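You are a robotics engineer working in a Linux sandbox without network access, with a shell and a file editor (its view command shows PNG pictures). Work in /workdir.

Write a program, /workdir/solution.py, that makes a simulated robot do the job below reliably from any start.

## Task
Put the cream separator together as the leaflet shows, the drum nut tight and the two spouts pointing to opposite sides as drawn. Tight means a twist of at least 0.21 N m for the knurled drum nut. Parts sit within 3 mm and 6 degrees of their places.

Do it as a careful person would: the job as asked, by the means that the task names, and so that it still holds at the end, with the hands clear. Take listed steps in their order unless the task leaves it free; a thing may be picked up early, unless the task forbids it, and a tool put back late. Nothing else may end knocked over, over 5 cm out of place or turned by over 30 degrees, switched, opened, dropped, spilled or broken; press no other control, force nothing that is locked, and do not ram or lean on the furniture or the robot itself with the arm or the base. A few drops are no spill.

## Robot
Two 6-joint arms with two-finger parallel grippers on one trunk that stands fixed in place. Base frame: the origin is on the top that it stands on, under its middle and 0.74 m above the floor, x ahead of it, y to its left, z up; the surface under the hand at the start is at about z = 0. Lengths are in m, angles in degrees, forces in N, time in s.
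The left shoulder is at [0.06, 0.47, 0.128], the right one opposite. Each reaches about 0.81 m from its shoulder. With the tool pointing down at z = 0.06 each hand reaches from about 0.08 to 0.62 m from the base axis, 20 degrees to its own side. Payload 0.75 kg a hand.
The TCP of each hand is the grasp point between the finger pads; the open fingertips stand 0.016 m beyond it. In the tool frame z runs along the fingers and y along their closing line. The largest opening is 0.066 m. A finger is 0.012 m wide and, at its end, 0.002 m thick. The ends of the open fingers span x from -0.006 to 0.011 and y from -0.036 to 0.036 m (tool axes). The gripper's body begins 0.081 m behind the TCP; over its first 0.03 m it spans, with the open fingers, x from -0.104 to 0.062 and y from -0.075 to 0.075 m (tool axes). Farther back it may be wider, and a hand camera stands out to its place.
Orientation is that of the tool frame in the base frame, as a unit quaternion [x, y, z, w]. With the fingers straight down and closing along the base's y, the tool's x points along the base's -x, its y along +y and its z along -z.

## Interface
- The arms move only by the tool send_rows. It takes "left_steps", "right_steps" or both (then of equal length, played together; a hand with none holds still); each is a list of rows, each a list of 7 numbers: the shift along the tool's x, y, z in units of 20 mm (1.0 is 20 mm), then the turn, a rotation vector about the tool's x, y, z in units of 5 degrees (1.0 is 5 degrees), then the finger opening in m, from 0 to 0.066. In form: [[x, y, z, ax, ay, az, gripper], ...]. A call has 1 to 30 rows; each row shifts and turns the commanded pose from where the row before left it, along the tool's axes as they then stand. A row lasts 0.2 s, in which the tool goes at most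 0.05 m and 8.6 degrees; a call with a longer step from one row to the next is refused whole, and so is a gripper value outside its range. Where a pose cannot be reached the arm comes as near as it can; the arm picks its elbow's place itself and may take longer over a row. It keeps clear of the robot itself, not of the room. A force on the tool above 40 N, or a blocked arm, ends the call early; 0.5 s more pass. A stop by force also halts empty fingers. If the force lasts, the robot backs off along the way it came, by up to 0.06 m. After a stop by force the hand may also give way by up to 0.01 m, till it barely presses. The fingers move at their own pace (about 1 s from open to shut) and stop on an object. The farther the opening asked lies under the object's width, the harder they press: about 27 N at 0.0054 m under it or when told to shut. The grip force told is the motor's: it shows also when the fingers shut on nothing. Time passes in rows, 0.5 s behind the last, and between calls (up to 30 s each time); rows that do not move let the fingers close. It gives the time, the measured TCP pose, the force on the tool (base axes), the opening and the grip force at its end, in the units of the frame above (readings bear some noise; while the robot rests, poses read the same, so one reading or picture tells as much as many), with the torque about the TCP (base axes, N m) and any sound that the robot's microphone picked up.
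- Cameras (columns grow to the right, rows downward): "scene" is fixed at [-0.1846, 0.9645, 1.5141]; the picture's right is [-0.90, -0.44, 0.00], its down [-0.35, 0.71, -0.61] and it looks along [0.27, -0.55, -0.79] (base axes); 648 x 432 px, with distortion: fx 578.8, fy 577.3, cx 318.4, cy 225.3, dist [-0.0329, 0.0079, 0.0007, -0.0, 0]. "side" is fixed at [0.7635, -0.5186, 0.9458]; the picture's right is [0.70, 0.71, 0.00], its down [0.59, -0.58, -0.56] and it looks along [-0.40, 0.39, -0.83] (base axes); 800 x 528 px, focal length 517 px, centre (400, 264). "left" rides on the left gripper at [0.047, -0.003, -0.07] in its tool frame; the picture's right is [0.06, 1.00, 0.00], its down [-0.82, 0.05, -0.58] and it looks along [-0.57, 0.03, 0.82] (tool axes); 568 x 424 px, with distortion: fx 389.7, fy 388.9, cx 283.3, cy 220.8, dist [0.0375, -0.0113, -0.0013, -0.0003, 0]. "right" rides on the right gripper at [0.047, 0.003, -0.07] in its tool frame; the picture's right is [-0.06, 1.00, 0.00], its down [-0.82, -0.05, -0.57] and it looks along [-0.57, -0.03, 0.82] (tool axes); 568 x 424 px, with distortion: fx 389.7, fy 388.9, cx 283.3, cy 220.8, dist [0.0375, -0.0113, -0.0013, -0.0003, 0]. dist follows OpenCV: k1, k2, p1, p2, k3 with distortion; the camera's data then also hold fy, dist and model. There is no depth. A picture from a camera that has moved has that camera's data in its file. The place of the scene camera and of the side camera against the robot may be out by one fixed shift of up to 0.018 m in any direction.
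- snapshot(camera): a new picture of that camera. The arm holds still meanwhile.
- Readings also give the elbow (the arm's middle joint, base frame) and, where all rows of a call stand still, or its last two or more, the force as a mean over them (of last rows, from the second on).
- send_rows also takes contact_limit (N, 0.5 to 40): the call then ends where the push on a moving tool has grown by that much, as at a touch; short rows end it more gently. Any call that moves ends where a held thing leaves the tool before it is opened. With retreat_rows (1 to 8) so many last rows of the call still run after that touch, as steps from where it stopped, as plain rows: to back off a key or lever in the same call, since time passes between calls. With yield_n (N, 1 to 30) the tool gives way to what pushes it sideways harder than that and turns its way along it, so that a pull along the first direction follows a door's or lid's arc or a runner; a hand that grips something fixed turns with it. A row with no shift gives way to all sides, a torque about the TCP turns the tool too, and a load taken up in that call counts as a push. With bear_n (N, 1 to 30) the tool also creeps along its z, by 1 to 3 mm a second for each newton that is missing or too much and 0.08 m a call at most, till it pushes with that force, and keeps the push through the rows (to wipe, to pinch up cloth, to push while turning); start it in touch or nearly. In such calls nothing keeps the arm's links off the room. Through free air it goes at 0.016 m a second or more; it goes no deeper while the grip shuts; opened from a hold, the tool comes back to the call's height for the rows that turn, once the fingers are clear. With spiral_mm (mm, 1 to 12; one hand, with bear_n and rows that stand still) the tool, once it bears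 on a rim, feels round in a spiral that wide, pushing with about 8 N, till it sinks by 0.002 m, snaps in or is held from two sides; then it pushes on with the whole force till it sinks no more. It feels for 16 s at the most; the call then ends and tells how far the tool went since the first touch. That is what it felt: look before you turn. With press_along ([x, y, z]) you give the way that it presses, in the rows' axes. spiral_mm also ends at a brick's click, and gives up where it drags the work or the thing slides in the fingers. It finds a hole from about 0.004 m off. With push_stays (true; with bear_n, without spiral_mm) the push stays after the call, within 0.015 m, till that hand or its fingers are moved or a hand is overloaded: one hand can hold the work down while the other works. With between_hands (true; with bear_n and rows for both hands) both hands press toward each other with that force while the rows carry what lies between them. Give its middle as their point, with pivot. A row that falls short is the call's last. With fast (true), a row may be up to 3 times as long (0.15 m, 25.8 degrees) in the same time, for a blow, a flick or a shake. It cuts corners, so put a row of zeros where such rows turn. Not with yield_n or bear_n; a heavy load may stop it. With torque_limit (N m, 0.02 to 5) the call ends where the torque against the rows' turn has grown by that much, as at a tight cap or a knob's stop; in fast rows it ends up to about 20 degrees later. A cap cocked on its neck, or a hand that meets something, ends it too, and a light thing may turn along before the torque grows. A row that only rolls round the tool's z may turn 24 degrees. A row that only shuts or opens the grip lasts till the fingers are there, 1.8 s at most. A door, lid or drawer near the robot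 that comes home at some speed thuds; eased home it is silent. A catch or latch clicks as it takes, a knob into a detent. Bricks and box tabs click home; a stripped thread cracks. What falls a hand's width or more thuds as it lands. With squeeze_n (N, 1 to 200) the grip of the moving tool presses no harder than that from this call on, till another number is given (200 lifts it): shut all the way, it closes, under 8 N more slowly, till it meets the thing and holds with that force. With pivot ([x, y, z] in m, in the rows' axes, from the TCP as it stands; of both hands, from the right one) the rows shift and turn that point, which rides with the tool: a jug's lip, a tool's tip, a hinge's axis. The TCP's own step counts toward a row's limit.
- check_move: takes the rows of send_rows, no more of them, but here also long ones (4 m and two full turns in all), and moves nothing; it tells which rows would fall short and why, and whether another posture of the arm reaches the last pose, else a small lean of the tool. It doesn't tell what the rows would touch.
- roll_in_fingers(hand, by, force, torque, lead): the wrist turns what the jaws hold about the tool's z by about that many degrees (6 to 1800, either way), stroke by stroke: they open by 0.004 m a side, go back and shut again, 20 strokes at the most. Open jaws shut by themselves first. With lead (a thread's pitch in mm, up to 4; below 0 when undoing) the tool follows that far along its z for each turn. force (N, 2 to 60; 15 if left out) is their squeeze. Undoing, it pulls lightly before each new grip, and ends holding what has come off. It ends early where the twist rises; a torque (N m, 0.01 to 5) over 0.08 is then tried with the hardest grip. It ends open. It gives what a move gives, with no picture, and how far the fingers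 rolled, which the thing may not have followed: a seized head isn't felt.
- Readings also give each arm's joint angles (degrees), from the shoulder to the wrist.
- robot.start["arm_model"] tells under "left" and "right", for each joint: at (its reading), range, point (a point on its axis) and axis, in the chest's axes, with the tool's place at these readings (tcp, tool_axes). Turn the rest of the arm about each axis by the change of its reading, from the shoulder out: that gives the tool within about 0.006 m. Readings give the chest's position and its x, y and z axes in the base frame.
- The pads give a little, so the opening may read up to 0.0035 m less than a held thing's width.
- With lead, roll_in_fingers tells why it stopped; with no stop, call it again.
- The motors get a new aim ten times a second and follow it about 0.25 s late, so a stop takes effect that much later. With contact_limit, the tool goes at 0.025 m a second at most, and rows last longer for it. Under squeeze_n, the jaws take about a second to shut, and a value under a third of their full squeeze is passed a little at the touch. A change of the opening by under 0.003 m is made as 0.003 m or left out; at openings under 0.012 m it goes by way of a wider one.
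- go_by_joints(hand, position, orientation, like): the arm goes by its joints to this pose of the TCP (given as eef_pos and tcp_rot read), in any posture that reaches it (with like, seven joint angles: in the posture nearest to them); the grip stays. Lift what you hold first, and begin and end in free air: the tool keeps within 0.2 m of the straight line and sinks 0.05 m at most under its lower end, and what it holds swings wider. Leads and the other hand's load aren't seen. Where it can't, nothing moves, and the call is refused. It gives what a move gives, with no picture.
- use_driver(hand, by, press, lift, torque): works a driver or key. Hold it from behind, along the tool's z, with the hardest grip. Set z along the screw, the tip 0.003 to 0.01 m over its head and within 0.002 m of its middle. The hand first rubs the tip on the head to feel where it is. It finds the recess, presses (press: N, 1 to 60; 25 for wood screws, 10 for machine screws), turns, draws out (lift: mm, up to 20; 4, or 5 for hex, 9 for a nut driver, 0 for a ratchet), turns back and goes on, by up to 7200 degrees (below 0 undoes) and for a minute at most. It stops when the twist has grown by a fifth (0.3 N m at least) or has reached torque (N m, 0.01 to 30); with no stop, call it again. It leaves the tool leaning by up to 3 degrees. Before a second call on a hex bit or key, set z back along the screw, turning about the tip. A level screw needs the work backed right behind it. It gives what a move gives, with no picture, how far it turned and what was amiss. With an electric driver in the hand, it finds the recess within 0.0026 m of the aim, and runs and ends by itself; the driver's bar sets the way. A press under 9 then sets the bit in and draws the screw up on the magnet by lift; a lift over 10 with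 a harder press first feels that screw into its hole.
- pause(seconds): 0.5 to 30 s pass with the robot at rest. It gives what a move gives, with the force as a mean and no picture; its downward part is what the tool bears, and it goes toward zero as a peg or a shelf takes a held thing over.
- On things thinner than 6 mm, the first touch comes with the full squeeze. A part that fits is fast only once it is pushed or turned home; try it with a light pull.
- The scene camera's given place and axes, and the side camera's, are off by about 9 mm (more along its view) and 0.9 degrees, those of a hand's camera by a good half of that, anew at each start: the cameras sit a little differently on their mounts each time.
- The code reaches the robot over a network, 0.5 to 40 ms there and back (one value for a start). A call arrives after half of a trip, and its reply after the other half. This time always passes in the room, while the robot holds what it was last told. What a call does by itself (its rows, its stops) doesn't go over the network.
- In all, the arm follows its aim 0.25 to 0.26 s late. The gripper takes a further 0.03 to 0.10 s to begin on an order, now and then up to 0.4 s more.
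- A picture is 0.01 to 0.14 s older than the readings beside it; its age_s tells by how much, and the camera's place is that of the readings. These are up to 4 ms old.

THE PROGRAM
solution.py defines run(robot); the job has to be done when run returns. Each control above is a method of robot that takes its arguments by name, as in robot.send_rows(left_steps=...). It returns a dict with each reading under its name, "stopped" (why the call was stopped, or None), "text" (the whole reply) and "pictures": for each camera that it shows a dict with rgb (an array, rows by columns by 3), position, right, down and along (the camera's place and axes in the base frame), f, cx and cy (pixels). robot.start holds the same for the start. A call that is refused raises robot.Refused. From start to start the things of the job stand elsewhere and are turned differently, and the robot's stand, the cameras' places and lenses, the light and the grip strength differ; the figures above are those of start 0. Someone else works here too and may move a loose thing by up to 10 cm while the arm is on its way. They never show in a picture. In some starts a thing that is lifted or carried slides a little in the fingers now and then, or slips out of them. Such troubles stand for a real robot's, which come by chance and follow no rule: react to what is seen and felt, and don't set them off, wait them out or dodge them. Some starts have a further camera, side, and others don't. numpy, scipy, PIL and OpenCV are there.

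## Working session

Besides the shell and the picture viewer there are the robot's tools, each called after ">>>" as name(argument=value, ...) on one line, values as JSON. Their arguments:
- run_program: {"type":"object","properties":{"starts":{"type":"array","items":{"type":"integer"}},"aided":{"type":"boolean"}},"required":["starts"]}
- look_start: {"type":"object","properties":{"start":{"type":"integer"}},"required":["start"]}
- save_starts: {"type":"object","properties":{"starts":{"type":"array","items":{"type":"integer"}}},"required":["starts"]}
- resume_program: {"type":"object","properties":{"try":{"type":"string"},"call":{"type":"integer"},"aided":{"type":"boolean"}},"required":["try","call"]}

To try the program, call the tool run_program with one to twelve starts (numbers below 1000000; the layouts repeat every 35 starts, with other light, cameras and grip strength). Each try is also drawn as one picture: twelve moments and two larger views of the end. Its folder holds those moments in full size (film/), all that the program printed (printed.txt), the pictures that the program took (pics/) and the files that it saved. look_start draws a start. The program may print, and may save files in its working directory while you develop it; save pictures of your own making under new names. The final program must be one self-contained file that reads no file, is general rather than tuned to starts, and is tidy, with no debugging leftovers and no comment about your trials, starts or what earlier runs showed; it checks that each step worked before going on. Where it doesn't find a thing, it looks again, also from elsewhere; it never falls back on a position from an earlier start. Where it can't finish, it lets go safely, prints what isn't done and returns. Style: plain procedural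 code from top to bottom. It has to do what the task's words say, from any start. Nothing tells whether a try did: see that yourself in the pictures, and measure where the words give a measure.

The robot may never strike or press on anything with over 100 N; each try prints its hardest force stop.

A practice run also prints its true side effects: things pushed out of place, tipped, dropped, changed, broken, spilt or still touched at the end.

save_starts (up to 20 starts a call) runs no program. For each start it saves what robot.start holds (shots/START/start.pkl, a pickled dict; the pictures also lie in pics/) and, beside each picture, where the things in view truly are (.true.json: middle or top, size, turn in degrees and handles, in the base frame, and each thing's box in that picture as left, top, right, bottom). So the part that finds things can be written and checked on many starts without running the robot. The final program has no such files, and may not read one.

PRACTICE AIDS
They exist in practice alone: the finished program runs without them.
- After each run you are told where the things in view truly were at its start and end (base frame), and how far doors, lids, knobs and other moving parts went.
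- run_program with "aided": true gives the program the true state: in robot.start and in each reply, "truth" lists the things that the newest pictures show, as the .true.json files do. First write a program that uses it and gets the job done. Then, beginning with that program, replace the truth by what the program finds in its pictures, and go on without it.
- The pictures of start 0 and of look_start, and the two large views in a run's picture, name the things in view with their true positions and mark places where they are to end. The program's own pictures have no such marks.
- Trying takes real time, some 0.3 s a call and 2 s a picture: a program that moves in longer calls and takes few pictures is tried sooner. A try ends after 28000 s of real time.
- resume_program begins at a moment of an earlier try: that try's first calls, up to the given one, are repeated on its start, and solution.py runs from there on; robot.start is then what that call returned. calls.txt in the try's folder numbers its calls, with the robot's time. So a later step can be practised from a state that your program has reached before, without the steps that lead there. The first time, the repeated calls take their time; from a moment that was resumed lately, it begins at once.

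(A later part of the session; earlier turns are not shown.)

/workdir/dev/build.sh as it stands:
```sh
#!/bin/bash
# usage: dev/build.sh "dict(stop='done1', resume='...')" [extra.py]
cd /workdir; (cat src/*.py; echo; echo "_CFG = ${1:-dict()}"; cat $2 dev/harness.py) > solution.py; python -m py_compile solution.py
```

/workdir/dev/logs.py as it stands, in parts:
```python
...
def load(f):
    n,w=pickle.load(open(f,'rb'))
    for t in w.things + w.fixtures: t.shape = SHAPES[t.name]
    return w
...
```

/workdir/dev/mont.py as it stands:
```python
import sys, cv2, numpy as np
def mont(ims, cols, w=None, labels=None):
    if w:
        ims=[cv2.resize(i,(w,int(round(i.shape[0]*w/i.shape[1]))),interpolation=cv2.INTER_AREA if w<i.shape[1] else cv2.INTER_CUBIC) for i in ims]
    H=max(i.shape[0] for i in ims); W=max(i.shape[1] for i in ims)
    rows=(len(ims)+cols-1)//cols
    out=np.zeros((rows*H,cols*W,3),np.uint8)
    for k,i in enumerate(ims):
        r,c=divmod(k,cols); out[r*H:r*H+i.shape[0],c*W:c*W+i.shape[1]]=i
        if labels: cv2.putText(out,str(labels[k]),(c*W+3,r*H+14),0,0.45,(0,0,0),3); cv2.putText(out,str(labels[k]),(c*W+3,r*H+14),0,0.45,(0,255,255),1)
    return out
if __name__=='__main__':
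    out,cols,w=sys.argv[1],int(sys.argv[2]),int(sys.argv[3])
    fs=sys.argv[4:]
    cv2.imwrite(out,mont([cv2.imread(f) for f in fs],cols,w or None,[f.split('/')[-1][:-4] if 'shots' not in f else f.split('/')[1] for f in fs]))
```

```bash
cd /workdir && cat dev/fake.py dev/logs.py dev/shapes.py; ls pics start0/pics dev/v | head -60
```

```text
"""Offline stand-in for the robot (own renderer, no physics), for testing the program's logic."""
import sys, os, pickle, shutil, json
sys.path.insert(0, '/workdir/dev')
import glob
_CFG = eval(os.environ.get('CFG', 'dict()'))
exec(''.join(open(f).read() for f in sorted(glob.glob('/workdir/src/*.py'))) + open('/workdir/dev/harness.py').read())
COL = dict(red=(150, 35, 35), white=(225, 225, 225), black=(40, 40, 42), yellow=(200, 165, 40), blue=(50, 110, 190), orange=(235, 115, 35))
def quads(form):
    Q = []; a = np.linspace(0, 2 * np.pi, 41); c = np.c_[np.cos(a), np.sin(a), 0 * a]
    P = form.profile
    for p0, p1 in zip(P, P[1:]):
        L = np.linspace(p0, p1, int(length(p1 - p0) / 12) + 2)
        for (r0, z0), (r1, z1) in zip(L, L[1:]):
            A, B = c * r0 + z0 * Z, c * r1 + z1 * Z; Q.append(np.stack([A[:-1], A[1:], B[1:], B[:-1]], 1))
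    return np.concatenate(Q)
def boxq(lo, hi):
    g = grid(*zip(lo, hi)); return g[[[0, 1, 3, 2], [4, 6, 7, 5], [0, 4, 5, 1], [2, 3, 7, 6], [0, 2, 6, 4], [1, 5, 7, 3]]]
class Fake:
    class Refused(Exception): pass
    def __init__(s, lay, seed=0):
        s.rng = np.random.default_rng(seed); s.t = 0; s.things = []; s.arms = {}; s.seated = []; s.worst = (99, None)
        for n, x, y, yaw in lay['things']:
            t = make_thing(n, frame([x, y, SHAPES[n].rest], turn(yaw * DEG * Z))); t.q = quads(t.shape); s.things.append(t)
            if 'spout' in n:
                e = np.array(MARKS[n], float); t.q = np.concatenate([t.q, [[e[0][0], e[0][1], e[1][1], e[1][0]], [e[3][0], e[3][1], e[2][1], e[2][0]], [e[2][0], e[2][1], e[0][1], e[0][0]] - 7 * Z]])
            if n == 'seal':
                k = make_thing('seal stand', t.pose @ frame([0, 0, -16])); k.q = np.concatenate([boxq((-36, -40, 0), (36, 40, 6))]); k.low = True; s.things.append(k)
        x, y, yaw = lay['leaflet']; t = make_thing('leaflet', frame([x, y, 0], turn(yaw * DEG * Z) @ LEAFLET_LEAN))
        t.q = np.array([[(0, a, b), (0, a, b + 29), (0, a + 42, b + 29), (0, a + 42, b)] for a in range(-210, 210, 42) for b in range(0, 290, 29)], float); s.things.append(t)
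        s.base = s.things[[t.name for t in s.things].index('base')]
        S = pickle.load(open('/workdir/shots/0/start.pkl', 'rb'))
        for h in HANDS:
            a = make_arm(h); a.read = read_joints(S, h); a.command = chain(h, a.read)[0]; a.offsets = s.rng.normal(0, 1.8, 6) * DEG
            a.pic = {k: v for k, v in S['pictures'][h].items() if k != 'rgb'}; a.told_mount = invert(a.command) @ make_view(S['pictures'][h]).told
            a.mount = moved(a.told_mount, s.rng.normal(0, 3, 3), s.rng.normal(0, .2, 3) * DEG); a.trail = s.rng.normal(0, .08, 6) * DEG * np.ones((2, 1)); s.arms[h] = a
        s.start = s.reply(); s.start['pictures'] = {h: s.picture(h) for h in HANDS}
    def picture(s, h):
        a = s.arms[h]; told = chain(h, a.read)[0] @ a.told_mount; p = dict(a.pic, position=told[:3, 3] / 1000, right=told[:3, 0], down=told[:3, 1], along=told[:3, 2], rgb=np.zeros((424, 568, 3), np.uint8))
        v = make_view(p); v.pose = tool_pose(a) @ a.mount; eye = v.pose[:3, 3]; im = np.full((424 * 3, 568 * 3, 3), 128, np.uint8); Q = []; C = []; D = []
        for t in s.things:
            q = carry(t.pose, t.q); n = unit(np.cross(q[:, 2] - q[:, 0], q[:, 3] - q[:, 1])); ok = (local(v.pose, q)[..., 2].min(1) > 15) & ((n * (eye - q[:, 0])).sum(1) > 0)
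            Q.append(q[ok]); C.append(np.outer(.7 + .28 * n[ok] @ unit(np.array([.3, .2, 1])), COL[t.shape.colour])); D.append(length(q[ok].mean(1) - eye) + 200 * hasattr(t, 'low'))
        Q, C, D = map(np.concatenate, (Q, C, D)); px = project(v, Q); ok = (px.max(1) > 0).all(1) & (px.min(1) < v.size).all(1) & (np.abs(px).max((1, 2)) < 1500)
        px = (((px + .5) * 3 - .5) * 16).round().astype(np.int32)
        for i in np.flatnonzero(ok)[np.argsort(-D[ok])]: cv2.fillConvexPoly(im, px[i], C[i].tolist(), 8, 4)
        v.pose = a.mount; c = finger_corners(a.width)
        for side in (1, -1): cv2.fillPoly(im, [(((project(v, np.vstack([c[0] + [[0, 60, -40], [3, 60, -14], [3, 6.3, -14]], c, c[-1] + [[-9, 2.5, -24], [0, 60, -24]]]) * [1, side, 1]) + .5) * 3 - .5) * 16).round().astype(np.int32)], (30, 30, 30), 8, 4)
        im = cv2.GaussianBlur(cv2.resize(im, (568, 424), interpolation=cv2.INTER_AREA), (0, 0), .6)
        p['rgb'] = np.clip(im + s.rng.normal(0, 1.5, im.shape), 0, 255).astype(np.uint8); return p
    def reply(s, stopped=None):
        r = dict(t=round(s.t, 1), stopped=stopped, text='', pictures={})
        for h, a in s.arms.items():
            p = chain(h, a.read)[0]; j = a.read / DEG * JOINT_SIGNS[h]
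            r.update({h + '_eef_pos': p[:3, 3] / 1000, h + '_tcp_rot': Rotation.from_matrix(p[:3, :3]).as_quat(), h + '_force': [0, 0, 0], h + '_moment': [0, 0, 0], h + '_gripper_width': a.width / 1000, h + '_grip_force': 0, h + '_joint angles': np.r_[j[:2], 0, j[2:]]})
        return r
    def snapshot(s, camera): return dict(pictures={camera: s.picture(camera)})
    def follow(s, a):
        aim = unchain(a.hand, a.command); assert aim is not None and (aim > JOINT_RANGE[0]).all() and (aim < JOINT_RANGE[1]).all(), ('unreachable aim', aim)
        back, forth = trailing(a, aim); q = np.clip(a.read, aim - forth, aim - back); a.read = q + (q != a.read) * s.rng.normal(0, .04, 6) * DEG
        if a.held: a.held.pose = tool_pose(a) @ a.hold
        W = Record(things=[t for t in s.things if t.name != 'seal stand'], fixtures=[], floor=-5)
        near = [t for t in s.things if length(t.pose[:2, 3] - carry(tool_pose(a), TIPS)[:2]) < t.shape.radius + 3]
        g = room(W, a, [true_joints(a)], load_points(a) if not s.base in near else hand_points(a.width, False), *[t for t in near if t.state == 'standing' or a.held is None])[0]
        if g < s.worst[0]: s.worst = (round(float(g), 1), _R.n)
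    def go_by_joints(s, hand, position, orientation):
        a = s.arms[hand]; a.command = frame(1000 * np.array(position), Rotation.from_quat(orientation).as_matrix()); s.follow(a); s.t += 1; return s.reply()
    def step_of(s, t): return [k for k in STEPS if k.name == t.name][sum(u.name == t.name for u in s.seated if u is not t) if t.name == 'disc' else 0]
    def send_rows(s, left_steps=None, right_steps=None, **k):
        a = s.arms['left' if left_steps else 'right']; rows = left_steps or right_steps; assert len(rows) <= 30; s.t += .5
        for i, r in enumerate(rows):
            assert length(np.array(r[:3])) <= 2.5 and length(np.array(r[3:6])) <= 1.72; old = a.read
            a.command = a.command @ frame(np.array(r[:3]) * 20, turn(np.array(r[3:6]) * 5 * DEG)); s.follow(a); s.t += .2 + (len(rows) == 1)
            want = r[6] * 1000; tips = carry(tool_pose(a), TIPS)
            if a.held and want > a.width:
                t = a.held; a.held = None; t.state = 'standing'; off = length((t.pose - s.base.pose)[:2, 3])
                if off < 3: t.pose = frame([*s.base.pose[:2, 3], s.step_of(t).seat], turn(yaw_of(t.pose) * Z)); t.state = 'seated'; s.seated += [t] * (not any(t is u for u in s.seated))
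                else: t.pose = frame([*t.pose[:2, 3], 0], turn(yaw_of(t.pose) * Z)); print('put down', t.name, off)
            if not a.held and want == 0:
                for t in s.things:
                    if any(k.name == t.name for k in STEPS):
                        st = s.step_of(t); p = local(t.pose, tips)
                        if abs(length(p[:2]) - st.wall) < 4 and abs(p[2] - st.tips) < 3 and (not a.held or t.pose[2, 3] > a.held.pose[2, 3]): a.held, a.hold, a.width = t, invert(tool_pose(a)) @ t.pose, st.width - 1
            if not a.held: a.width = want
            elif length((a.held.pose - s.base.pose)[:2, 3]) < 3 and a.held.pose[2, 3] < s.step_of(a.held).seat - .3:
                d = s.step_of(a.held).seat - a.held.pose[2, 3]; a.read = unchain(a.hand, raised(chain(a.hand, a.read)[0], d)); a.held.pose = tool_pose(a) @ a.hold
                if 'contact_limit' in k:
                    a.command[2, 3] = chain(a.hand, a.read)[0][2, 3]; return s.reply(f"stopped in row {i + 1}: the force on the tool changed by as much as was asked; the commanded pose now lies on the row's line")
        return s.reply()
if __name__ == '__main__':
    LAY = json.load(open('/workdir/dev/layouts.json'))
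    for k in sys.argv[1:]:
        d = f'/tmp/fake{k}'; shutil.rmtree(d, ignore_errors=True); os.makedirs(d); os.chdir(d); f = Fake(LAY[k], int(k)); run(f); print(k, 'closest', f.worst)
import sys; sys.path.insert(0,'/workdir'); sys.path.insert(0,'/workdir/dev')
import glob,pickle
exec(''.join(open(f).read() for f in sorted(glob.glob('/workdir/src/*.py'))))
np.set_printoptions(precision=2,suppress=True,linewidth=220)
def trace(f):
    L=pickle.load(open(f+'/log.pkl','rb')); cmd={}; out=[]
    for l in L:
        a=l['args']
        if l['r'] is None: continue
        if l['name']=='go_by_joints':
            h=a['hand']; cmd[h]=frame(np.array(a['position'])*1000,Rotation.from_quat(a['orientation']).as_matrix()); out.append(dict(n=l['n'],h=h,aims=[unchain(h,cmd[h])],q=read_joints(l['r'],h),r=l['r'],args=a))
        if l['name']=='send_rows':
            for h in HANDS:
                if h+'_steps' in a:
                    aims=[]
                    for r in a[h+'_steps']:
                        cmd[h]=cmd.get(h,read_pose(L[0]['r'],h))@frame(np.array(r[:3])*20,turn(np.array(r[3:6])*5*DEG)); aims.append(unchain(h,cmd[h]))
                    out.append(dict(n=l['n'],h=h,aims=aims,q=read_joints(l['r'],h),r=l['r'],args=a))
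    return out
import json,os,time
from mont import mont
def picture(f):
    j=json.load(open(f[:-4]+'.json')); j['rgb']=cv2.imread(f)[:,:,::-1].copy(); return j
def draw(view,fits=(),scale=1,mask=True):
    im=cv2.resize(view.rgb[:,:,::-1],None,fx=scale,fy=scale,interpolation=cv2.INTER_CUBIC)
    if mask:
        cs,_=cv2.findContours(view.covered,cv2.RETR_LIST,cv2.CHAIN_APPROX_NONE); cv2.polylines(im,[(c*scale).astype(np.int32) for c in cs],True,(255,0,255))
    for f in fits:
        px,label=f[0],f[1]; col=f[2] if len(f)>2 else (0,255,0)
        for p in px:
            u=((p+.5)*scale).astype(int)
            if 0<=u[0]<im.shape[1] and 0<=u[1]<im.shape[0]: im[u[1],u[0]]=col
        if len(px) and label: u=tuple((px.mean(0)*scale).astype(int).tolist()); cv2.putText(im,label,(u[0]-30,u[1]),0,.45,(0,0,0),3); cv2.putText(im,label,(u[0]-30,u[1]),0,.45,(0,255,255),1)
    return im
def load(f):
    n,w=pickle.load(open(f,'rb'))
    for t in w.things + w.fixtures: t.shape = SHAPES[t.name]
    return w
def revive(v,*runs):
    f=[f for f in (f'/workdir/runs/{run}/vw/{v.n:04d}.png' for run in runs) if os.path.exists(f)][0]
    v.rgb=cv2.imread(f)[:,:,::-1].copy(); v.image=cv2.GaussianBlur(v.rgb.astype(np.float32),(0,0),0.6); v.directions=v.colours=None
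    v.covered=finger_cover(v,Record(mount=v.arm.mount,width=getattr(v,'width',66))); return v
from logs import *
def build(f,nmax=38):
    L=pickle.load(open(f+'/log.pkl','rb')); w=Record(arms={h:make_arm(h) for h in HANDS},things=[],views=[])
    r0=L[0]['r']
    for h in HANDS:
        p=picture(f'{f}/pics/000_{h}.png'); NOM={'left':frame([47.4,-3.1,-70.5],turn(np.array([-28.1,-26.45,83.6])*DEG)),'right':frame([47.4,2.7,-70.2],turn(np.array([-26.93,-28.6,90.2])*DEG))}
        t=make_view(p).told@invert(NOM[h]); q=unchain(h,t)*JOINT_SIGNS[h]/DEG
        find_mount(w.arms[h],p,{h+'_eef_pos':t[:3,3]/1000,h+'_tcp_rot':Rotation.from_matrix(t[:3,:3]).as_quat(),h+'_joint angles':np.insert(q,2,0)})
    V=[]
    for p in [p for p in sorted(glob.glob(f+'/pics/*.png')) if '/000_' not in p][:nmax]:
        h=p[:-4].split('_')[-1]; v=hand_view(w.arms[h],picture(p)); v.n=p; V.append(v)
    first=[v for v in V if length(pixels_on_level(v,v.centre[None],40)[0][:2]-[410,-10])<100]; base=None
    for v in first:
        v.pose=camera_pose(v)[0]; w.views.append(v); fit=sight_base(v)
        if fit:
            if base is None: base=make_thing('base',upright(fit.pose,SHAPES['base'])); base.hits=5; w.things.append(base)
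            add_sighting(v,base,fit); calibrate(w,3)
    for v in first+[v for v in V if not any(v is u for u in first)]:
        if not any(v is u for u in first): v.pose=camera_pose(v)[0]; w.views.append(v)
        sight_known(w,v); calibrate(w)
        sight_new(w,v,[n for n in SHAPES if n!='base' and sum(t.name==n and t.hits>1.5 for t in present(w))<(8 if n=='disc' else 1)]); calibrate(w)
        v.directions=v.colours=None
    for t in w.things:
        if t.hits<1.1: t.state='gone'
    return w
def labelled(form,eye,spacing):
    P,T,I=[],[],[]; reach,bearing=length(eye[:2]),np.arctan2(eye[1],eye[0])
    for i,(r,z) in enumerate(form.profile):
        if r>0:
            n=int(np.clip(2*np.pi*r/spacing,10,120)); a=bearing+(np.arange(n)+.5)*2*np.pi/n
            P.append(np.c_[r*np.cos(a),r*np.sin(a),np.full(n,z)]); T.append(np.c_[-np.sin(a),np.cos(a),0*a]); I.append(np.tile([i,0.],(n,1)))
    for i,((r0,z0),(r1,z1)) in enumerate(zip(form.profile,form.profile[1:])):
        if z1-z0>2.5:
            c=(r0+(r1-r0)*(eye[2]-z0)/(z1-z0))/reach
            for a in bearing+np.array([-1,1])*np.arccos(c) if abs(c)<1 else ():
                s=np.array([np.cos(a),np.sin(a),0]); A,B=r0*s+z0*Z,r1*s+z1*Z; n=int(np.clip(length(np.cross(B-A,unit(eye-A)))/spacing,1,60)); t=(np.arange(n)+.5)/n
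                P.append(A+(B-A)*t[:,None]); T.append(np.tile(unit(B-A),(n,1))); I.append(np.c_[np.full(n,i),t])
    P,T,I=map(np.vstack,(P,T,I)); k=~hidden_by(form.profile,P,eye); return P[k],T[k],I[k]
def refine(obs,name,start,width=1.2,free=0.0,report=False):
    """obs: (view,pose,others)"""
    form=SHAPES[name]; n=len(form.profile); H=np.zeros((2*n,2*n)); g=np.zeros(2*n); hit=np.zeros((n,3))
    for v,pose,others in obs:
        eye=v.pose[:3,3]; far=length(carry(pose,Z*form.height/2)-eye); P,T,I=labelled(form,local(pose,eye),3*far/390); Wp=carry(pose,P); px=project(v,Wp)
        k=in_sight(v,px); k[k]=unhidden(Wp[k],eye,others)
        if k.sum()<30: continue
        P,T,I,Wp,px=P[k],T[k],I[k],Wp[k],px[k]; nr=unit(project(v,Wp+.1*T@pose[:3,:3].T)-px)[:,::-1]*[1,-1]
        off,st=find_edges(v,px,nr,width); wt=2*np.clip((st-2)/8,0,1)/(1+(off/.7/width)**2)**2
        sh=np.einsum('ni,nij->nj',nr,pixel_motion(v,Wp)); dr=(sh*(unit(P*[1,1,0])@pose[:3,:3].T)).sum(1); dz=sh@pose[:3,2]
        J=np.zeros((len(P),2*n+2)); i=I[:,0].astype(int); t=I[:,1]; a=np.arange(len(P))
        J[a,2*i]=dr*(1-t); J[a,2*i+1]=dz*(1-t); J[a,2*i+2]=dr*t; J[a,2*i+3]=dz*t; J=J[:,:2*n]
        A=np.c_[sh,np.cross(Wp-pose[:3,3],sh)]; S=np.linalg.inv(A.T@(A*wt[:,None])+np.linalg.inv(spread(.15+free,(.1+free)*DEG))); B=J.T@(A*wt[:,None])
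        H+=J.T@(J*wt[:,None])-B@S@B.T; g+=J.T@(wt*off)-B@S@(A.T@(wt*off))
        ring=t==0; np.add.at(hit,i[ring],np.c_[np.ones(ring.sum()),((abs(off)<.8)&(st>3))[ring],st[ring]])
    pw=np.full(2*n,4.); pw[1::2][start[:,1]==0]=1e6; pw[0::2][start[:,0]==0]=1e6
    d=np.linalg.solve(H+np.diag(pw),g+pw*(start-form.profile).ravel()); form.profile+=d.reshape(-1,2)
    if report: print(name,len(obs),' '.join(f'({r:.2f},{z:.2f})[{h[0]:.0f}:{h[1]/max(h[0],1):.2f},{h[2]/max(h[0],1):.0f}]' for (r,z),h in zip(form.profile,hit)))
if __name__=='__main__':
    W=[build(f) for f in sorted(glob.glob('runs/006_start*'))+sorted(glob.glob('runs/008_start[123]*'))]
    start={n:f.profile.copy() for n,f in SHAPES.items()}
    for it in range(5):
        for name in SHAPES:
            obs=[(v,s.thing.pose,present(w,s.thing)) for w in W for v in w.views for s in v.sightings if s.thing.name==name and s.thing.state=='standing' and length(s.pose[:3,3])<420]
            for k in range(2): refine(obs,name,start[name],2 if it<2 else 1.2,report=it==4 and k==1)
        for w in W:
            for v in w.views:
                old=v.sightings; v.sightings=[]
                for s in old:
                    if s.thing.state!='standing': continue
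                    fit=fit_pose(v,s.thing.shape,s.thing.pose,present(w,s.thing),LOOSE_FIT)
                    if fit: add_sighting(v,s.thing,fit)
            calibrate(w,3)
        print('trust',np.percentile([s.trust for w in W for v in w.views for s in v.sightings],[5,25,50,75]))
    pickle.dump([[(v.arm.hand,v.q,v.pose,[(s.thing.name,id(s.thing),s.thing.pose,s.pose,s.weight) for s in v.sightings]) for v in w.views] for w in W],open('dev/fac.pkl','wb'))
    for w in W: print([a.errors/np.where(ERROR_SIZES<.1,DEG,1) for a in w.arms.values()][1])
dev/v:
0.png
1.png
2.png
3.png
a.png
b.png
m.png

pics:

start0/pics:
000_left.json
000_left.png
000_right.json
000_right.png
000_scene.json
000_scene.png
000_side.json
000_side.png
```

View /workdir/start0/pics/000_side.png

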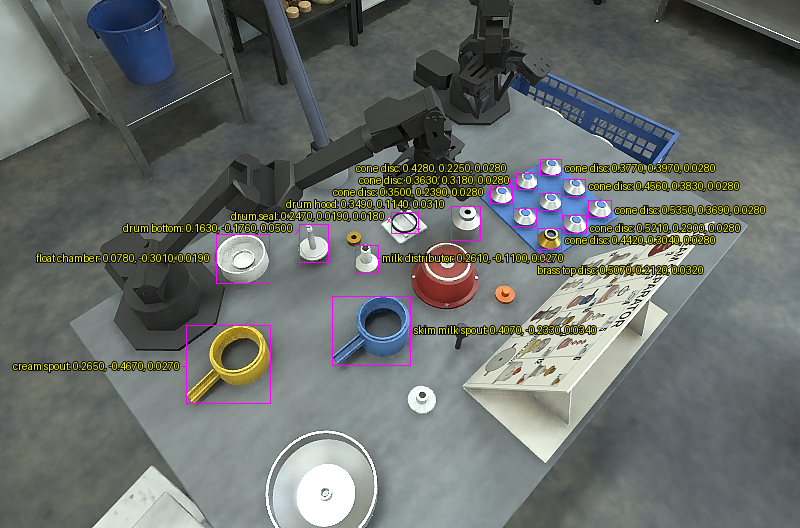

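```bash
cd /workdir && sed -i "s/W = Record(things=\[t for t in s.things if t.name != 'seal stand'\], fixtures=\[\], floor=-5)/W = Record(things=[t for t in s.things if t.name != 'seal stand'], fixtures=[], floor=-5, arms={h: Record(held=None) for h in HANDS})/" dev/fake.py && time CFG="dict(stop='done6')" python dev/fake.py 0; cut -c1-220 /tmp/fake0/notes.txt | grep -v ' view ' | tail -70
```

```text
calls 153 t 249.0 cpu 37 steps 6
0 closest (4.0, 93)
64 104 PLAN seal [247.  19.  16.] ('right', 'tilt', 42, 'pick', -7, 'place', 52, 'cost', 11.2) cpu 1.11
68 109   settle 0 first [0.13 0.95 0.35] end [0.13 0.95 0.35] [ 0.18 -0.    0.09]
69 111   fingers (0, 8) width 2.7 force 0
70 113 CHECKPOINT hold1 cpu 26
72 116   held right q 0.92 share 0.65 change [-0.36 -0.34 -0.24] [-0.17  0.05 -0.05] fit-hold [ 0.04 -0.08 -0.16] lean [ 0.04 -0.11] w 2.7
73 121   settle 0 first [-0.18 -0.3  -0.85] end [-0.18 -0.3  -0.85] [-0.1   0.07  0.01]
73 121 CHECKPOINT entry1 cpu 27
74 122   state lower [6.5 6. ] [-0.1  -0.28  5.57] yaw 52.11 lean [0.01 0.06] F [0, 0, 0] M [0, 0, 0] w 2.7
75 123   state lower [6.  3.5] [-0.07 -0.34  2.91] yaw 52.15 lean [-0.02  0.12] F [0, 0, 0] M [0, 0, 0] w 2.7
76 124   fingers (11.7,) width 11.7 force 0
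79 127 SEAT seal True 88 [ 0.16  0.23 87.86] free [ 0.16  0.23 87.85] lean [-0.03  0.  ]
79 127 CHECKPOINT done2 cpu 27
79 127 PLAN distributor [ 261. -110.    0.] ('right', 'tilt', 28, 'pick', 75, 'place', 52, 'cost', 5.3) cpu 0.53
83 133   settle 0 first [-0.16 -0.21 -0.06] end [-0.16 -0.21 -0.06] [-0.06  0.04  0.03]
84 134   fingers (0, 20) width 19.2 force 0
85 136 CHECKPOINT hold2 cpu 29
87 139   held right q 0.93 share 0.71 change [-0.5  -0.34 -0.15] [ 0.07 -0.11 -0.04] fit-hold [-0.07  0.11  0.2 ] lean [-0.09  0.06] w 19.2
88 142   settle 0 first [ 0.02 -0.05  0.47] end [ 0.02 -0.05  0.47] [ 0.04 -0.06  0.  ]
88 142 CHECKPOINT entry2 cpu 29
89 143   state lower [79.  71.5] [ 0.1   0.04 71.85] yaw -22.91 lean [-0.05 -0.02] F [0, 0, 0] M [0, 0, 0] w 19.2
90 144   state lower [71.5 65. ] [ 0.24  0.2  65.53] yaw -22.92 lean [-0.08 -0.06] F [0, 0, 0] M [0, 0, 0] w 19.2
91 146   state lower [65.  58.5] [ 0.17  0.1  59.33] yaw -22.92 lean [-0.09 -0.07] F [0, 0, 0] M [0, 0, 0] w 19.2
92 148   state lower [58.5  6. ] [0.28 0.15 6.31] yaw -22.94 lean [-0.06 -0.03] F [0, 0, 0] M [0, 0, 0] w 19.2
93 150   state lower [ 6.  -1.5] [ 0.31  0.22 -0.38] yaw -22.93 lean [-0.07 -0.04] F [0, 0, 0] M [0, 0, 0] w 19.2
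94 151   fingers (34.2,) width 34.2 force 0
97 154 SEAT distributor True 91 [-0.12 -0.15 91.1 ] free [-0.13 -0.16 91.13] lean [-0.   -0.06]
97 154 CHECKPOINT done3 cpu 30
97 154 PLAN disc [350. 239.  21.] ('left', 'tilt', 28, 'pick', -75, 'place', -54, 'cost', 5.6) cpu 0.4
104 168   settle 0 first [ 0.75  0.5  -0.03] end [ 0.75  0.5  -0.03] [-0.03  0.01  0.19]
105 169   fingers (0, 9) width 50.0 force 0
106 171 CHECKPOINT hold3 cpu 31
108 175   held left q 0.90 share 0.89 change [-0.05 -0.72  0.08] [ 0.05  0.07 -0.02] fit-hold [ 0.08 -0.07  0.  ] lean [ 0.08 -0.03] w 50.0
109 178   settle 0 first [-0.41  0.26  0.11] end [-0.41  0.26  0.11] [ 0.13 -0.01 -0.1 ]
109 178 CHECKPOINT entry3 cpu 32
110 179   state lower [43.  35.5] [-0.32 -0.23 35.35] yaw 20.44 lean [-0.03  0.  ] F [0, 0, 0] M [0, 0, 0] w 50.0
111 180   state lower [35.5 29. ] [-0.09 -0.55 29.7 ] yaw 20.44 lean [-0.08  0.08] F [0, 0, 0] M [0, 0, 0] w 50.0
112 182   state lower [29.  22.5] [ 0.01 -0.7  23.38] yaw 20.44 lean [-0.11  0.12] F [0, 0, 0] M [0, 0, 0] w 50.0
113 184   state lower [22.5  4.5] [-0.23 -0.37  4.96] yaw 20.43 lean [-0.07  0.07] F [0, 0, 0] M [0, 0, 0] w 50.0
114 185   fingers (65,) width 65.0 force 0
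117 188 SEAT disc True 93.0 [-0.24  0.51 93.24] free [-0.31  0.6  93.3 ] lean [ 0.35 -0.08]
117 188 CHECKPOINT done4 cpu 33
117 188 PLAN disc [363. 318.  21.] ('left', 'tilt', 28, 'pick', 0, 'place', -64, 'cost', 4.7) cpu 0.34
121 195   settle 0 first [ 0.36 -0.1   0.34] end [ 0.36 -0.1   0.34] [-0.03 -0.05  0.02]
122 197   fingers (0, 9) width 50.0 force 0
123 198 CHECKPOINT hold4 cpu 34
125 203   held left q 0.87 share 0.89 change [ 0.22  0.39 -0.09] [-0.08  0.09  0.04] fit-hold [-0.01  0.12  0.15] lean [-0.05 -0.04] w 50.0
126 206   settle 0 first [-0.26 -0.1  -0.61] end [-0.26 -0.1  -0.61] [ 0.01  0.09 -0.01]
126 206 CHECKPOINT entry4 cpu 34
127 207   state lower [40.8 33.3] [ 0.02 -0.1  33.53] yaw -64.51 lean [-0.04  0.02] F [0, 0, 0] M [0, 0, 0] w 50.0
128 208   state lower [33.3 26.8] [-0.01 -0.39 26.35] yaw -64.45 lean [0.05 0.05] F [0, 0, 0] M [0, 0, 0] w 50.0
129 210   state lower [26.8 20.3] [ 0.21 -0.28 19.91] yaw -64.47 lean [-0.02  0.01] F [0, 0, 0] M [0, 0, 0] w 50.0
130 212   state lower [20.3  4.5] [-0.25 -0.22  4.96] yaw -64.46 lean [0.04 0.09] F [0, 0, 0] M [0, 0, 0] w 50.0
131 213   fingers (65,) width 65.0 force 0
134 216 SEAT disc True 95.2 [ 0.04 -0.02 95.3 ] free [ 0.03  0.01 95.29] lean [ 0.14 -0.23]
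134 216 CHECKPOINT done5 cpu 35
134 216 PLAN disc [377. 397.  21.] ('left', 'tilt', 28, 'pick', -45, 'place', -54, 'cost', 4.4) cpu 0.32
138 224   settle 0 first [ 0.48 -0.4  -0.16] end [ 0.48 -0.4  -0.16] [-0.07  0.08  0.05]
139 225   fingers (0, 9) width 50.0 force 0
140 227 CHECKPOINT hold5 cpu 36
142 231   held left q 0.89 share 0.89 change [-0.49  0.45 -0.31] [ 0.   -0.    0.01] fit-hold [0.1  0.04 0.13] lean [-0.04  0.03] w 50.0
145 238   settle 2 first [ 0.17  0.66 -0.79] end [-0.19 -0.08  0.37] [-0.03  0.01 -0.03]
145 238 CHECKPOINT entry5 cpu 37
146 240   state lower [38.6 31.1] [-0.03 -0.29 32.  ] yaw -9.48 lean [-0.03  0.09] F [0, 0, 0] M [0, 0, 0] w 50.0
147 241   state lower [31.1 24.6] [-0.39  0.22 24.31] yaw -9.47 lean [ 0.08 -0.06] F [0, 0, 0] M [0, 0, 0] w 50.0
148 243   state lower [24.6 18.1] [-0.4   0.25 17.5 ] yaw -9.47 lean [ 0.11 -0.11] F [0, 0, 0] M [0, 0, 0] w 50.0
149 244   state lower [18.1  4.5] [-0.1  -0.07  4.59] yaw -9.47 lean [0.01 0.  ] F [0, 0, 0] M [0, 0, 0] w 50.0
150 246   fingers (65,) width 65.0 force 0
153 249 SEAT disc True 97.4 [-0.09  0.22 97.76] free [-0.11  0.26 97.74] lean [ 0.21 -0.31]
153 249 CHECKPOINT done6 cpu 37
153 249 CHECKPOINT end cpu 37
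real	0m32.531s
user	0m37.072s
sys	0m0.493s
```

```bash
cd /workdir && dev/build.sh "dict(stop='done12')"
```

```text
(no output)
```

>>> run_program(starts=[0,13])

```text
start 0: the program ran to its end; ended at 133 s after 68 calls; force stops 0; side effects: wj drum is still touched; picture: runs/016_start0/film.png
truly, at the start (base frame, m): drum bottom middle [0.163, -0.176, 0.05], turned 3.0 degrees; drum seal middle [0.247, 0.019, 0.018], turned -97.0 degrees; milk distributor middle [0.261, -0.11, 0.027], turned -168.0 degrees; cone disc middle [0.377, 0.397, 0.028], turned -100.0 degrees; cone disc middle [0.363, 0.318, 0.028], turned -100.0 degrees; cone disc middle [0.35, 0.239, 0.028], turned -100.0 degrees; cone disc middle [0.456, 0.383, 0.028], turned -100.0 degrees; cone disc middle [0.442, 0.304, 0.028], turned -100.0 degrees; cone disc middle [0.428, 0.225, 0.028], turned -100.0 degrees; cone disc middle [0.535, 0.369, 0.028], turned -100.0 degrees; cone disc middle [0.521, 0.29, 0.028], turned -100.0 degrees; brass top disc middle [0.507, 0.212, 0.032], turned -100.0 degrees; drum hood middle [0.349, 0.114, 0.031], turned 168.0 degrees; skim milk spout middle [0.407, -0.233, 0.034], turned -95.0 degrees; cream spout middle [0.265, -0.467, 0.027], turned -88.0 degrees; float chamber middle [0.078, -0.301, 0.019], turned 57.0 degrees
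truly, at the end (base frame, m): drum bottom middle [0.41, -0.019, 0.117], turned 0.0 degrees; drum seal middle [0.247, 0.019, 0.018], turned -97.0 degrees; milk distributor middle [0.261, -0.11, 0.027], turned -168.0 degrees; cone disc middle [0.377, 0.397, 0.028], turned -100.0 degrees; cone disc middle [0.363, 0.318, 0.028], turned -100.0 degrees; cone disc middle [0.35, 0.239, 0.028], turned -100.0 degrees; cone disc middle [0.456, 0.383, 0.028], turned -100.0 degrees; cone disc middle [0.442, 0.304, 0.028], turned -100.0 degrees; cone disc middle [0.428, 0.225, 0.028], turned -100.0 degrees; cone disc middle [0.535, 0.369, 0.028], turned -100.0 degrees; cone disc middle [0.521, 0.29, 0.028], turned -100.0 degrees; brass top disc middle [0.507, 0.212, 0.032], turned -100.0 degrees; drum hood middle [0.349, 0.114, 0.031], turned 168.0 degrees; skim milk spout middle [0.407, -0.233, 0.034], turned -95.0 degrees; cream spout middle [0.265, -0.467, 0.027], turned -88.0 degrees; float chamber middle [0.078, -0.301, 0.019], turned 57.0 degrees
er(w, arm, step, start, stop) and not feel_around(w, arm, step):
                                                    ~~~~~~~~~~~^^^^^^^^^^^^^^
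  File "solution.py", line 1700, in g
    r = f(*a, **k)
  File "solution.py", line 1572, in feel_around
    send_poses(w, arm, [arm.command] * 2, bear_n=6, spiral_mm=3, press_along=(-tool_pose(arm)[2, :3]).tolist())
    ~~~~~~~~~~^^^^^^^^^^^^^^^^^^^^^^^^^^^^^^^^^^^^^^^^^^^^^^^^^^^^^^^^^^^^^^^^^^^^^^^^^^^^^^^^^^^^^^^^^^^^^^^^^
  File "solution.py", line 668, in send_poses
    raise Mishap(reading["stopped"])
<run_path>.Mishap: stopped in row 2 (right hand): it sank and bears again, or is held from two sides; the commanded pose is now the measured one

calls 68 t 133.5 cpu 22 steps 0

start 13: the program ran to its end; ended at 162 s after 80 calls; force stops 0; side effects: wj drum seal is still touched; picture: runs/016_start13/film.png
truly, at the start (base frame, m): drum bottom middle [0.142, -0.115, 0.05], turned -118.0 degrees; drum seal middle [0.272, -0.142, 0.018], turned -97.0 degrees; milk distributor middle [0.125, 0.076, 0.027], turned -47.0 degrees; cone disc middle [0.383, 0.335, 0.028], turned -97.0 degrees; cone disc middle [0.374, 0.255, 0.028], turned -97.0 degrees; cone disc middle [0.364, 0.176, 0.028], turned -97.0 degrees; cone disc middle [0.463, 0.325, 0.028], turned -97.0 degrees; cone disc middle [0.453, 0.246, 0.028], turned -97.0 degrees; cone disc middle [0.443, 0.166, 0.028], turned -97.0 degrees; cone disc middle [0.542, 0.315, 0.028], turned -97.0 degrees; cone disc middle [0.532, 0.236, 0.028], turned -97.0 degrees; brass top disc middle [0.523, 0.157, 0.032], turned -97.0 degrees; drum hood middle [0.425, 0.054, 0.031], turned -74.0 degrees; skim milk spout middle [0.265, -0.275, 0.034], turned 165.0 degrees; cream spout middle [0.43, -0.321, 0.027], turned -88.0 degrees; float chamber middle [0.259, -0.425, 0.019], turned -16.0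 degrees
truly, at the end (base frame, m): drum bottom middle [0.41, -0.07, 0.117], turned 177.0 degrees; drum seal middle [0.408, -0.066, 0.198], turned -56.0 degrees; milk distributor middle [0.125, 0.076, 0.027], turned -47.0 degrees; cone disc middle [0.383, 0.335, 0.028], turned -97.0 degrees; cone disc middle [0.374, 0.255, 0.028], turned -97.0 degrees; cone disc middle [0.364, 0.176, 0.028], turned -97.0 degrees; cone disc middle [0.463, 0.325, 0.028], turned -97.0 degrees; cone disc middle [0.453, 0.246, 0.028], turned -97.0 degrees; cone disc middle [0.443, 0.166, 0.028], turned -97.0 degrees; cone disc middle [0.542, 0.315, 0.028], turned -97.0 degrees; cone disc middle [0.532, 0.236, 0.028], turned -97.0 degrees; brass top disc middle [0.523, 0.157, 0.032], turned -97.0 degrees; drum hood middle [0.425, 0.054, 0.031], turned -74.0 degrees; skim milk spout middle [0.265, -0.275, 0.034], turned 165.0 degrees; cream spout middle [0.43, -0.321, 0.027], turned -88.0 degrees; float chamber middle [0.259, -0.425, 0.019], turned -16.0 degrees
, STEPS[len(w.stack)])
    ~~~~~~~^^^^^^^^^^^^^^^^^^^^^^^^
  File "solution.py", line 1700, in g
    r = f(*a, **k)
  File "solution.py", line 1628, in do_step
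    bring(w, arm, step, attempt > 0 or step.name == "bottom")
    ~~~~~^^^^^^^^^^^^^^^^^^^^^^^^^^^^^^^^^^^^^^^^^^^^^^^^^^^^
  File "solution.py", line 1700, in g
    r = f(*a, **k)
  File "solution.py", line 1550, in bring
    measure_hold(w, arm, step, snapshot(w, arm))
    ~~~~~~~~~~~~^^^^^^^^^^^^^^^^^^^^^^^^^^^^^^^^
  File "solution.py", line 1700, in g
    r = f(*a, **k)
  File "solution.py", line 1503, in measure_hold
    raise Mishap(f"the {step.name} is not seen in the hand")
<run_path>.Mishap: the seal is not seen in the hand

calls 80 t 162.4 cpu 25 steps 1
```

```bash
cd /workdir; for d in runs/016*; do echo == $d; grep -v ' view ' $d/notes.txt | cut -c1-230 | tail -60; done
```

```text
== runs/016_start0
45 87   yaw base True 0.0 -> -0.72
45 87   yaw skim spout True 0.0 -> -95.62
45 87   yaw seal True 0.0 -> 172.84
45 87   yaw cream spout True 0.0 -> -88.34
45 87 SURVEY 18 missing [] base [410. -22.] h0.9 yaw -1|holder [ 558. -248.] h2.7|tap [ 535. -122.] h4.2|skim spout [ 408. -202.] h1.9 yaw -96|bowl [ 557. -479.] h2.6|float [526.  37.] h4.0|hood [350. 113.] h2.2|disc [431. 224.] h
45 87 CHECKPOINT survey cpu 19
45 87 PLAN bottom [ 160. -175.    0.] ('right', 'tilt', 21, 'pick', 75, 'place', 52, 'cost', 1.4) cpu 0.24
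49 95 PLAN bottom [  61. -140.    0.] ('right', 'tilt', 21, 'pick', 90, 'place', 52, 'cost', 1.4) cpu 0.25
53 101   settle 0 first [0.14 1.18 0.28] end [0.14 1.18 0.28] [ 0.08 -0.06 -0.16]
54 102   fingers (0, 200) width 13.0 force 26.8
55 104 CHECKPOINT hold0 cpu 21
57 108   held right q 0.78 share 0.86 change [ 0.25 -0.72 -1.19] [ 0.41 -0.08 -0.25] fit-hold [-1.91  0.71  0.68] lean [-0.55  0.47] w 13.0
59 112   held left q 0.71 share 1.00 change [0.35 0.58 0.39] [-0.22  0.03  0.15] fit-hold [0.75 1.03 0.86] lean [-0.37  0.3 ] w 13.0
59 112   yaw bottom True -37.86 -> -37.07
66 129   settle 5 first [-0.07 -0.06 -2.04] end [-0.72 -0.86  0.15] [0.04 0.11 0.03]
66 129 CHECKPOINT entry0 cpu 22
67 131   state lower [16.   8.5] [ 0.43  0.36 12.2 ] yaw -0.51 lean [-0.31 -0.3 ] F [4.5, 3.0, 6.4] M [-0.29, 0.14, 0.05] w 13.0
68 134   reply send_rows stopped in row 2 (right hand): it sank and bears again, or is held from two sides; the commanded pose is now the measured one
68 134 MISHAP stopped in row 2 (right hand): it sank and bears again, or is held from two sides; the commanded pose is now the measured one
68 134 Traceback (most recent call last):
  File "solution.py", line 1768, in run
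    try: globals().get('experiment', _run)(robot)
         ~~~~~~~~~~~~~~~~~~~~~~~~~~~~~~~~~^^^^^^^
  File "solution.py", line 1660, in run
    do_step(w, STEPS[len(w.stack)])
    ~~~~~~~^^^^^^^^^^^^^^^^^^^^^^^^
  File "solution.py", line 1700, in g
    r = f(*a, **k)
  File "solution.py", line 1629, in do_step
    if put_in(w, arm, step):
       ~~~~~~^^^^^^^^^^^^^^
  File "solution.py", line 1582, in put_in
    if not lower(w, arm, step, start, stop) and not feel_around(w, arm, step):
                                                    ~~~~~~~~~~~^^^^^^^^^^^^^^
  File "solution.py", line 1700, in g
    r = f(*a, **k)
  File "solution.py", line 1572, in feel_around
    send_poses(w, arm, [arm.command] * 2, bear_n=6, spiral_mm=3, press_along=(-tool_pose(arm)[2, :3]).tolist())
    ~~~~~~~~~~^^^^^^^^^^^^^^^^^^^^^^^^^^^^^^^^^^^^^^^^^^^^^^^^^^^^^^^^^^^^^^^^^^^^^^^^^^^^^^^^^^^^^^^^^^^^^^^^^
  File "solution.py", line 668, in send_poses
    raise Mishap(reading["stopped"])
<run_path>.Mishap: stopped in row 2 (right hand): it sank and bears again, or is held from two sides; the commanded pose is now the measured one

68 134 CHECKPOINT end cpu 22
== runs/016_start13
43 86   yaw base True 0.0 -> -0.88
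43 86   yaw seal True 0.0 -> -7.9
43 86   yaw cream spout True 0.0 -> -88.79
43 86   yaw skim spout True 0.0 -> 164.19
43 86 SURVEY 17 missing [] base [408. -73.] h0.0 yaw -1|hood [424.  51.] h3.8|float [ 520. -106.] h4.2|tap [ 444. -185.] h2.6|seal [ 268. -143.] h2.3 yaw -8|holder [ 555. -301.] h1.7|cream spout [ 423. -292.] h1.7 yaw -89|nut [245
43 86 CHECKPOINT survey cpu 20
43 86 PLAN bottom [ 138. -114.    0.] ('right', 'tilt', 7, 'pick', 75, 'place', 49, 'cost', 0.6) cpu 0.27
51 104   settle 2 first [-0.3  -1.51 -0.6 ] end [-0.05 -0.81 -0.75] [-0.12  0.24  0.05]
52 105   fingers (0, 200) width 13.0 force 26.0
53 107 CHECKPOINT hold0 cpu 21
55 110   held right q 0.84 share 0.67 change [-0.63 -0.54 -1.43] [-0.41 -0.42  0.13] fit-hold [-1.18  0.05  0.21] lean [-0.2  -0.55] w 13.0
57 115   held left q 0.55 share 1.00 change [ 0.11  0.6  -0.08] [-0.79 -0.17  0.05] fit-hold [ 0.43 -0.59  1.1 ] lean [ 0.25 -1.23] w 13.0
57 115   yaw bottom True -26.45 -> -51.53
62 131   settle 3 first [-0.57 -0.53  2.02] end [-0.37  0.42 -1.77] [-0.04  0.2   0.12]
62 131 CHECKPOINT entry0 cpu 22
63 132   state lower [16.   8.5] [-0.55 -0.33  8.52] yaw -90.9 lean [0.23 0.2 ] F [-0.1, -0.9, 1.8] M [-0.15, 0.2, 0.0] w 13.0
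64 134   state lower [8.5 2. ] [-0.62 -0.1   0.22] yaw -90.9 lean [0.08 0.25] F [3.4, 2.5, 7.6] M [-0.15, 0.29, -0.02] w 13.0
65 135   state lower [ 2.  -1.5] [-0.47 -0.04  0.19] yaw -90.96 lean [0.05 0.21] F [1.7, 2.0, 11.5] M [-0.21, 0.32, -0.01] w 13.0
66 136   fingers (28,) width 28.2 force 0.0
69 140 SEAT bottom True 67 [-0.5  -0.52 68.69] free [-0.47 -0.49 68.79] lean [-0.44 -0.51]
69 140 CHECKPOINT done1 cpu 23
69 140 PLAN seal [ 269. -143.   16.] ('left', 'tilt', 42, 'pick', -98, 'place', -67, 'cost', 16.9) cpu 0.9
76 155   settle 0 first [1.   0.47 0.46] end [1.   0.47 0.46] [ 0.09 -0.22  0.17]
77 157   fingers (0, 8) width 3.1 force 8.1
78 159 CHECKPOINT hold1 cpu 24
80 162 MISHAP the seal is not seen in the hand
80 162 Traceback (most recent call last):
  File "solution.py", line 1768, in run
    try: globals().get('experiment', _run)(robot)
         ~~~~~~~~~~~~~~~~~~~~~~~~~~~~~~~~~^^^^^^^
  File "solution.py", line 1660, in run
    do_step(w, STEPS[len(w.stack)])
    ~~~~~~~^^^^^^^^^^^^^^^^^^^^^^^^
  File "solution.py", line 1700, in g
    r = f(*a, **k)
  File "solution.py", line 1628, in do_step
    bring(w, arm, step, attempt > 0 or step.name == "bottom")
    ~~~~~^^^^^^^^^^^^^^^^^^^^^^^^^^^^^^^^^^^^^^^^^^^^^^^^^^^^
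  File "solution.py", line 1700, in g
    r = f(*a, **k)
  File "solution.py", line 1550, in bring
    measure_hold(w, arm, step, snapshot(w, arm))
    ~~~~~~~~~~~~^^^^^^^^^^^^^^^^^^^^^^^^^^^^^^^^
  File "solution.py", line 1700, in g
    r = f(*a, **k)
  File "solution.py", line 1503, in measure_hold
    raise Mishap(f"the {step.name} is not seen in the hand")
<run_path>.Mishap: the seal is not seen in the hand

80 162 CHECKPOINT end cpu 25
```

```bash
cd /workdir && grep ' view ' runs/016_start13/notes.txt | cut -c1-250 | tail -9; ls runs/016_start13/ov | tail -8; python dev/mont.py dev/v/m.png 2 1400 runs/016_start13/ov/0055.jpg runs/016_start13/ov/0057.jpg runs/016_start13/ov/0069.jpg runs/016_start13/ov/0080.jpg; python - <<'E'
import pickle
L=pickle.load(open('/workdir/runs/016_start0/log.pkl','rb'))
print(L[-1]['r']['text'][:1500])
E
```

```text
40 79   view 40 left play [-0.    0.02  0.02 -0.02 -0.01  0.  ] nut:0.84 bottom:0.92 distributor:0.97 missed []
43 86   view 43 right play [-0.    0.    0.01 -0.03  0.04  0.02] bowl:0.99 chamber:0.90 missed []
45 92   view 45 right play [ 0.    0.   -0.02  0.01 -0.05  0.03] base:0.94[ 0.2  0.3 -0.8] hood:0.90 float:0.70 tap:0.77 top disc:0.92 disc:0.90 disc:0.85 disc:0.90 missed []
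47 95   view 47 right play [ 0.03  0.02  0.01  0.06 -0.03 -0.01] seal:0.88 nut:0.84 disc:0.86 disc:0.88 bottom:0.94 distributor:0.88 missed []
55 110   view 55 right play [-0.01 -0.01 -0.03 -0.01 -0.02 -0.01] float:0.83 missed []
57 115   view 57 left play [-0.01  0.    0.02  0.03  0.03  0.01] base:0.92[ 0.  -0.8 -0.6] tap:0.74 holder:0.69 cream spout:0.98 skim spout:0.91 missed []
69 140   view 69 right play [-0.02 -0.01 -0.02  0.   -0.01  0.04] base:1.00[-0.1 -0.   0.1] hood:0.93 float:0.83 top disc:0.91 disc:0.89 disc:0.91 disc:0.90 missed []
72 149   view 72 left play [ 0.01 -0.02 -0.02  0.06  0.05 -0.02] base:0.91[ 0.2 -0.2 -0.1] float:0.85 seal:0.88 holder:0.65 cream spout:0.92 skim spout:0.96 bottom:0.63[ 0.3 -0.4 -1.3] missed []
74 151   view 74 left play [ 0.    0.01 -0.03 -0.01 -0.03 -0.  ] seal:0.98 skim spout:0.93 missed []
0045.jpg
0047.jpg
0055.jpg
0057.jpg
0069.jpg
0072.jpg
0074.jpg
0080.jpg
t: 133.5
left_eef_pos: [0.3147, 0.465, 0.2619]
left_tcp_rot: [0.016, 0.999, -0.041, 0.003]
left_force: [3.5, -0.8, 3.2]
left_mean force: [0.91, -0.32, -1.46]
left_moment: [0.01, 0.22, 0.01]
left_gripper_width: 0.066
left_grip_force: 0.0
left_joint angles: [-2.6, -19.6, 0.0, 103.8, 4.7, 95.8, -4.0]
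left_elbow: [0.0161, 0.4682, 0.431]
right_eef_pos: [0.4088, -0.0135, 0.1319]
right_tcp_rot: [0.705, -0.684, -0.111, -0.149]
right_force: [1.5, 1.5, 1.6]
right_mean force: [1.98, 0.67, 6.02]
right_moment: [0.01, 0.07, -0.02]
right_gripper_width: 0.013
right_grip_force: 26.5
right_joint angles: [48.6, 33.2, 0.0, 62.3, 12.7, 67.1, -46.4]
right_elbow: [0.2021, -0.3098, 0.347]
right joints allow a turn about the tool's z of: [220.0, -120.0]
the right tool went since the first touch: [0.0007, 0.0005, -0.0124]
chest position: [0.0001, -0.0, 0.128]
chest axes: [[1.0, 0.0, 0.0], [0.0, 1.0, 0.0], [0.0, 0.0, 1.0]]
stopped in row 2 (right hand): it sank and bears again, or is held from two sides; the commanded pose is now the measured one
```

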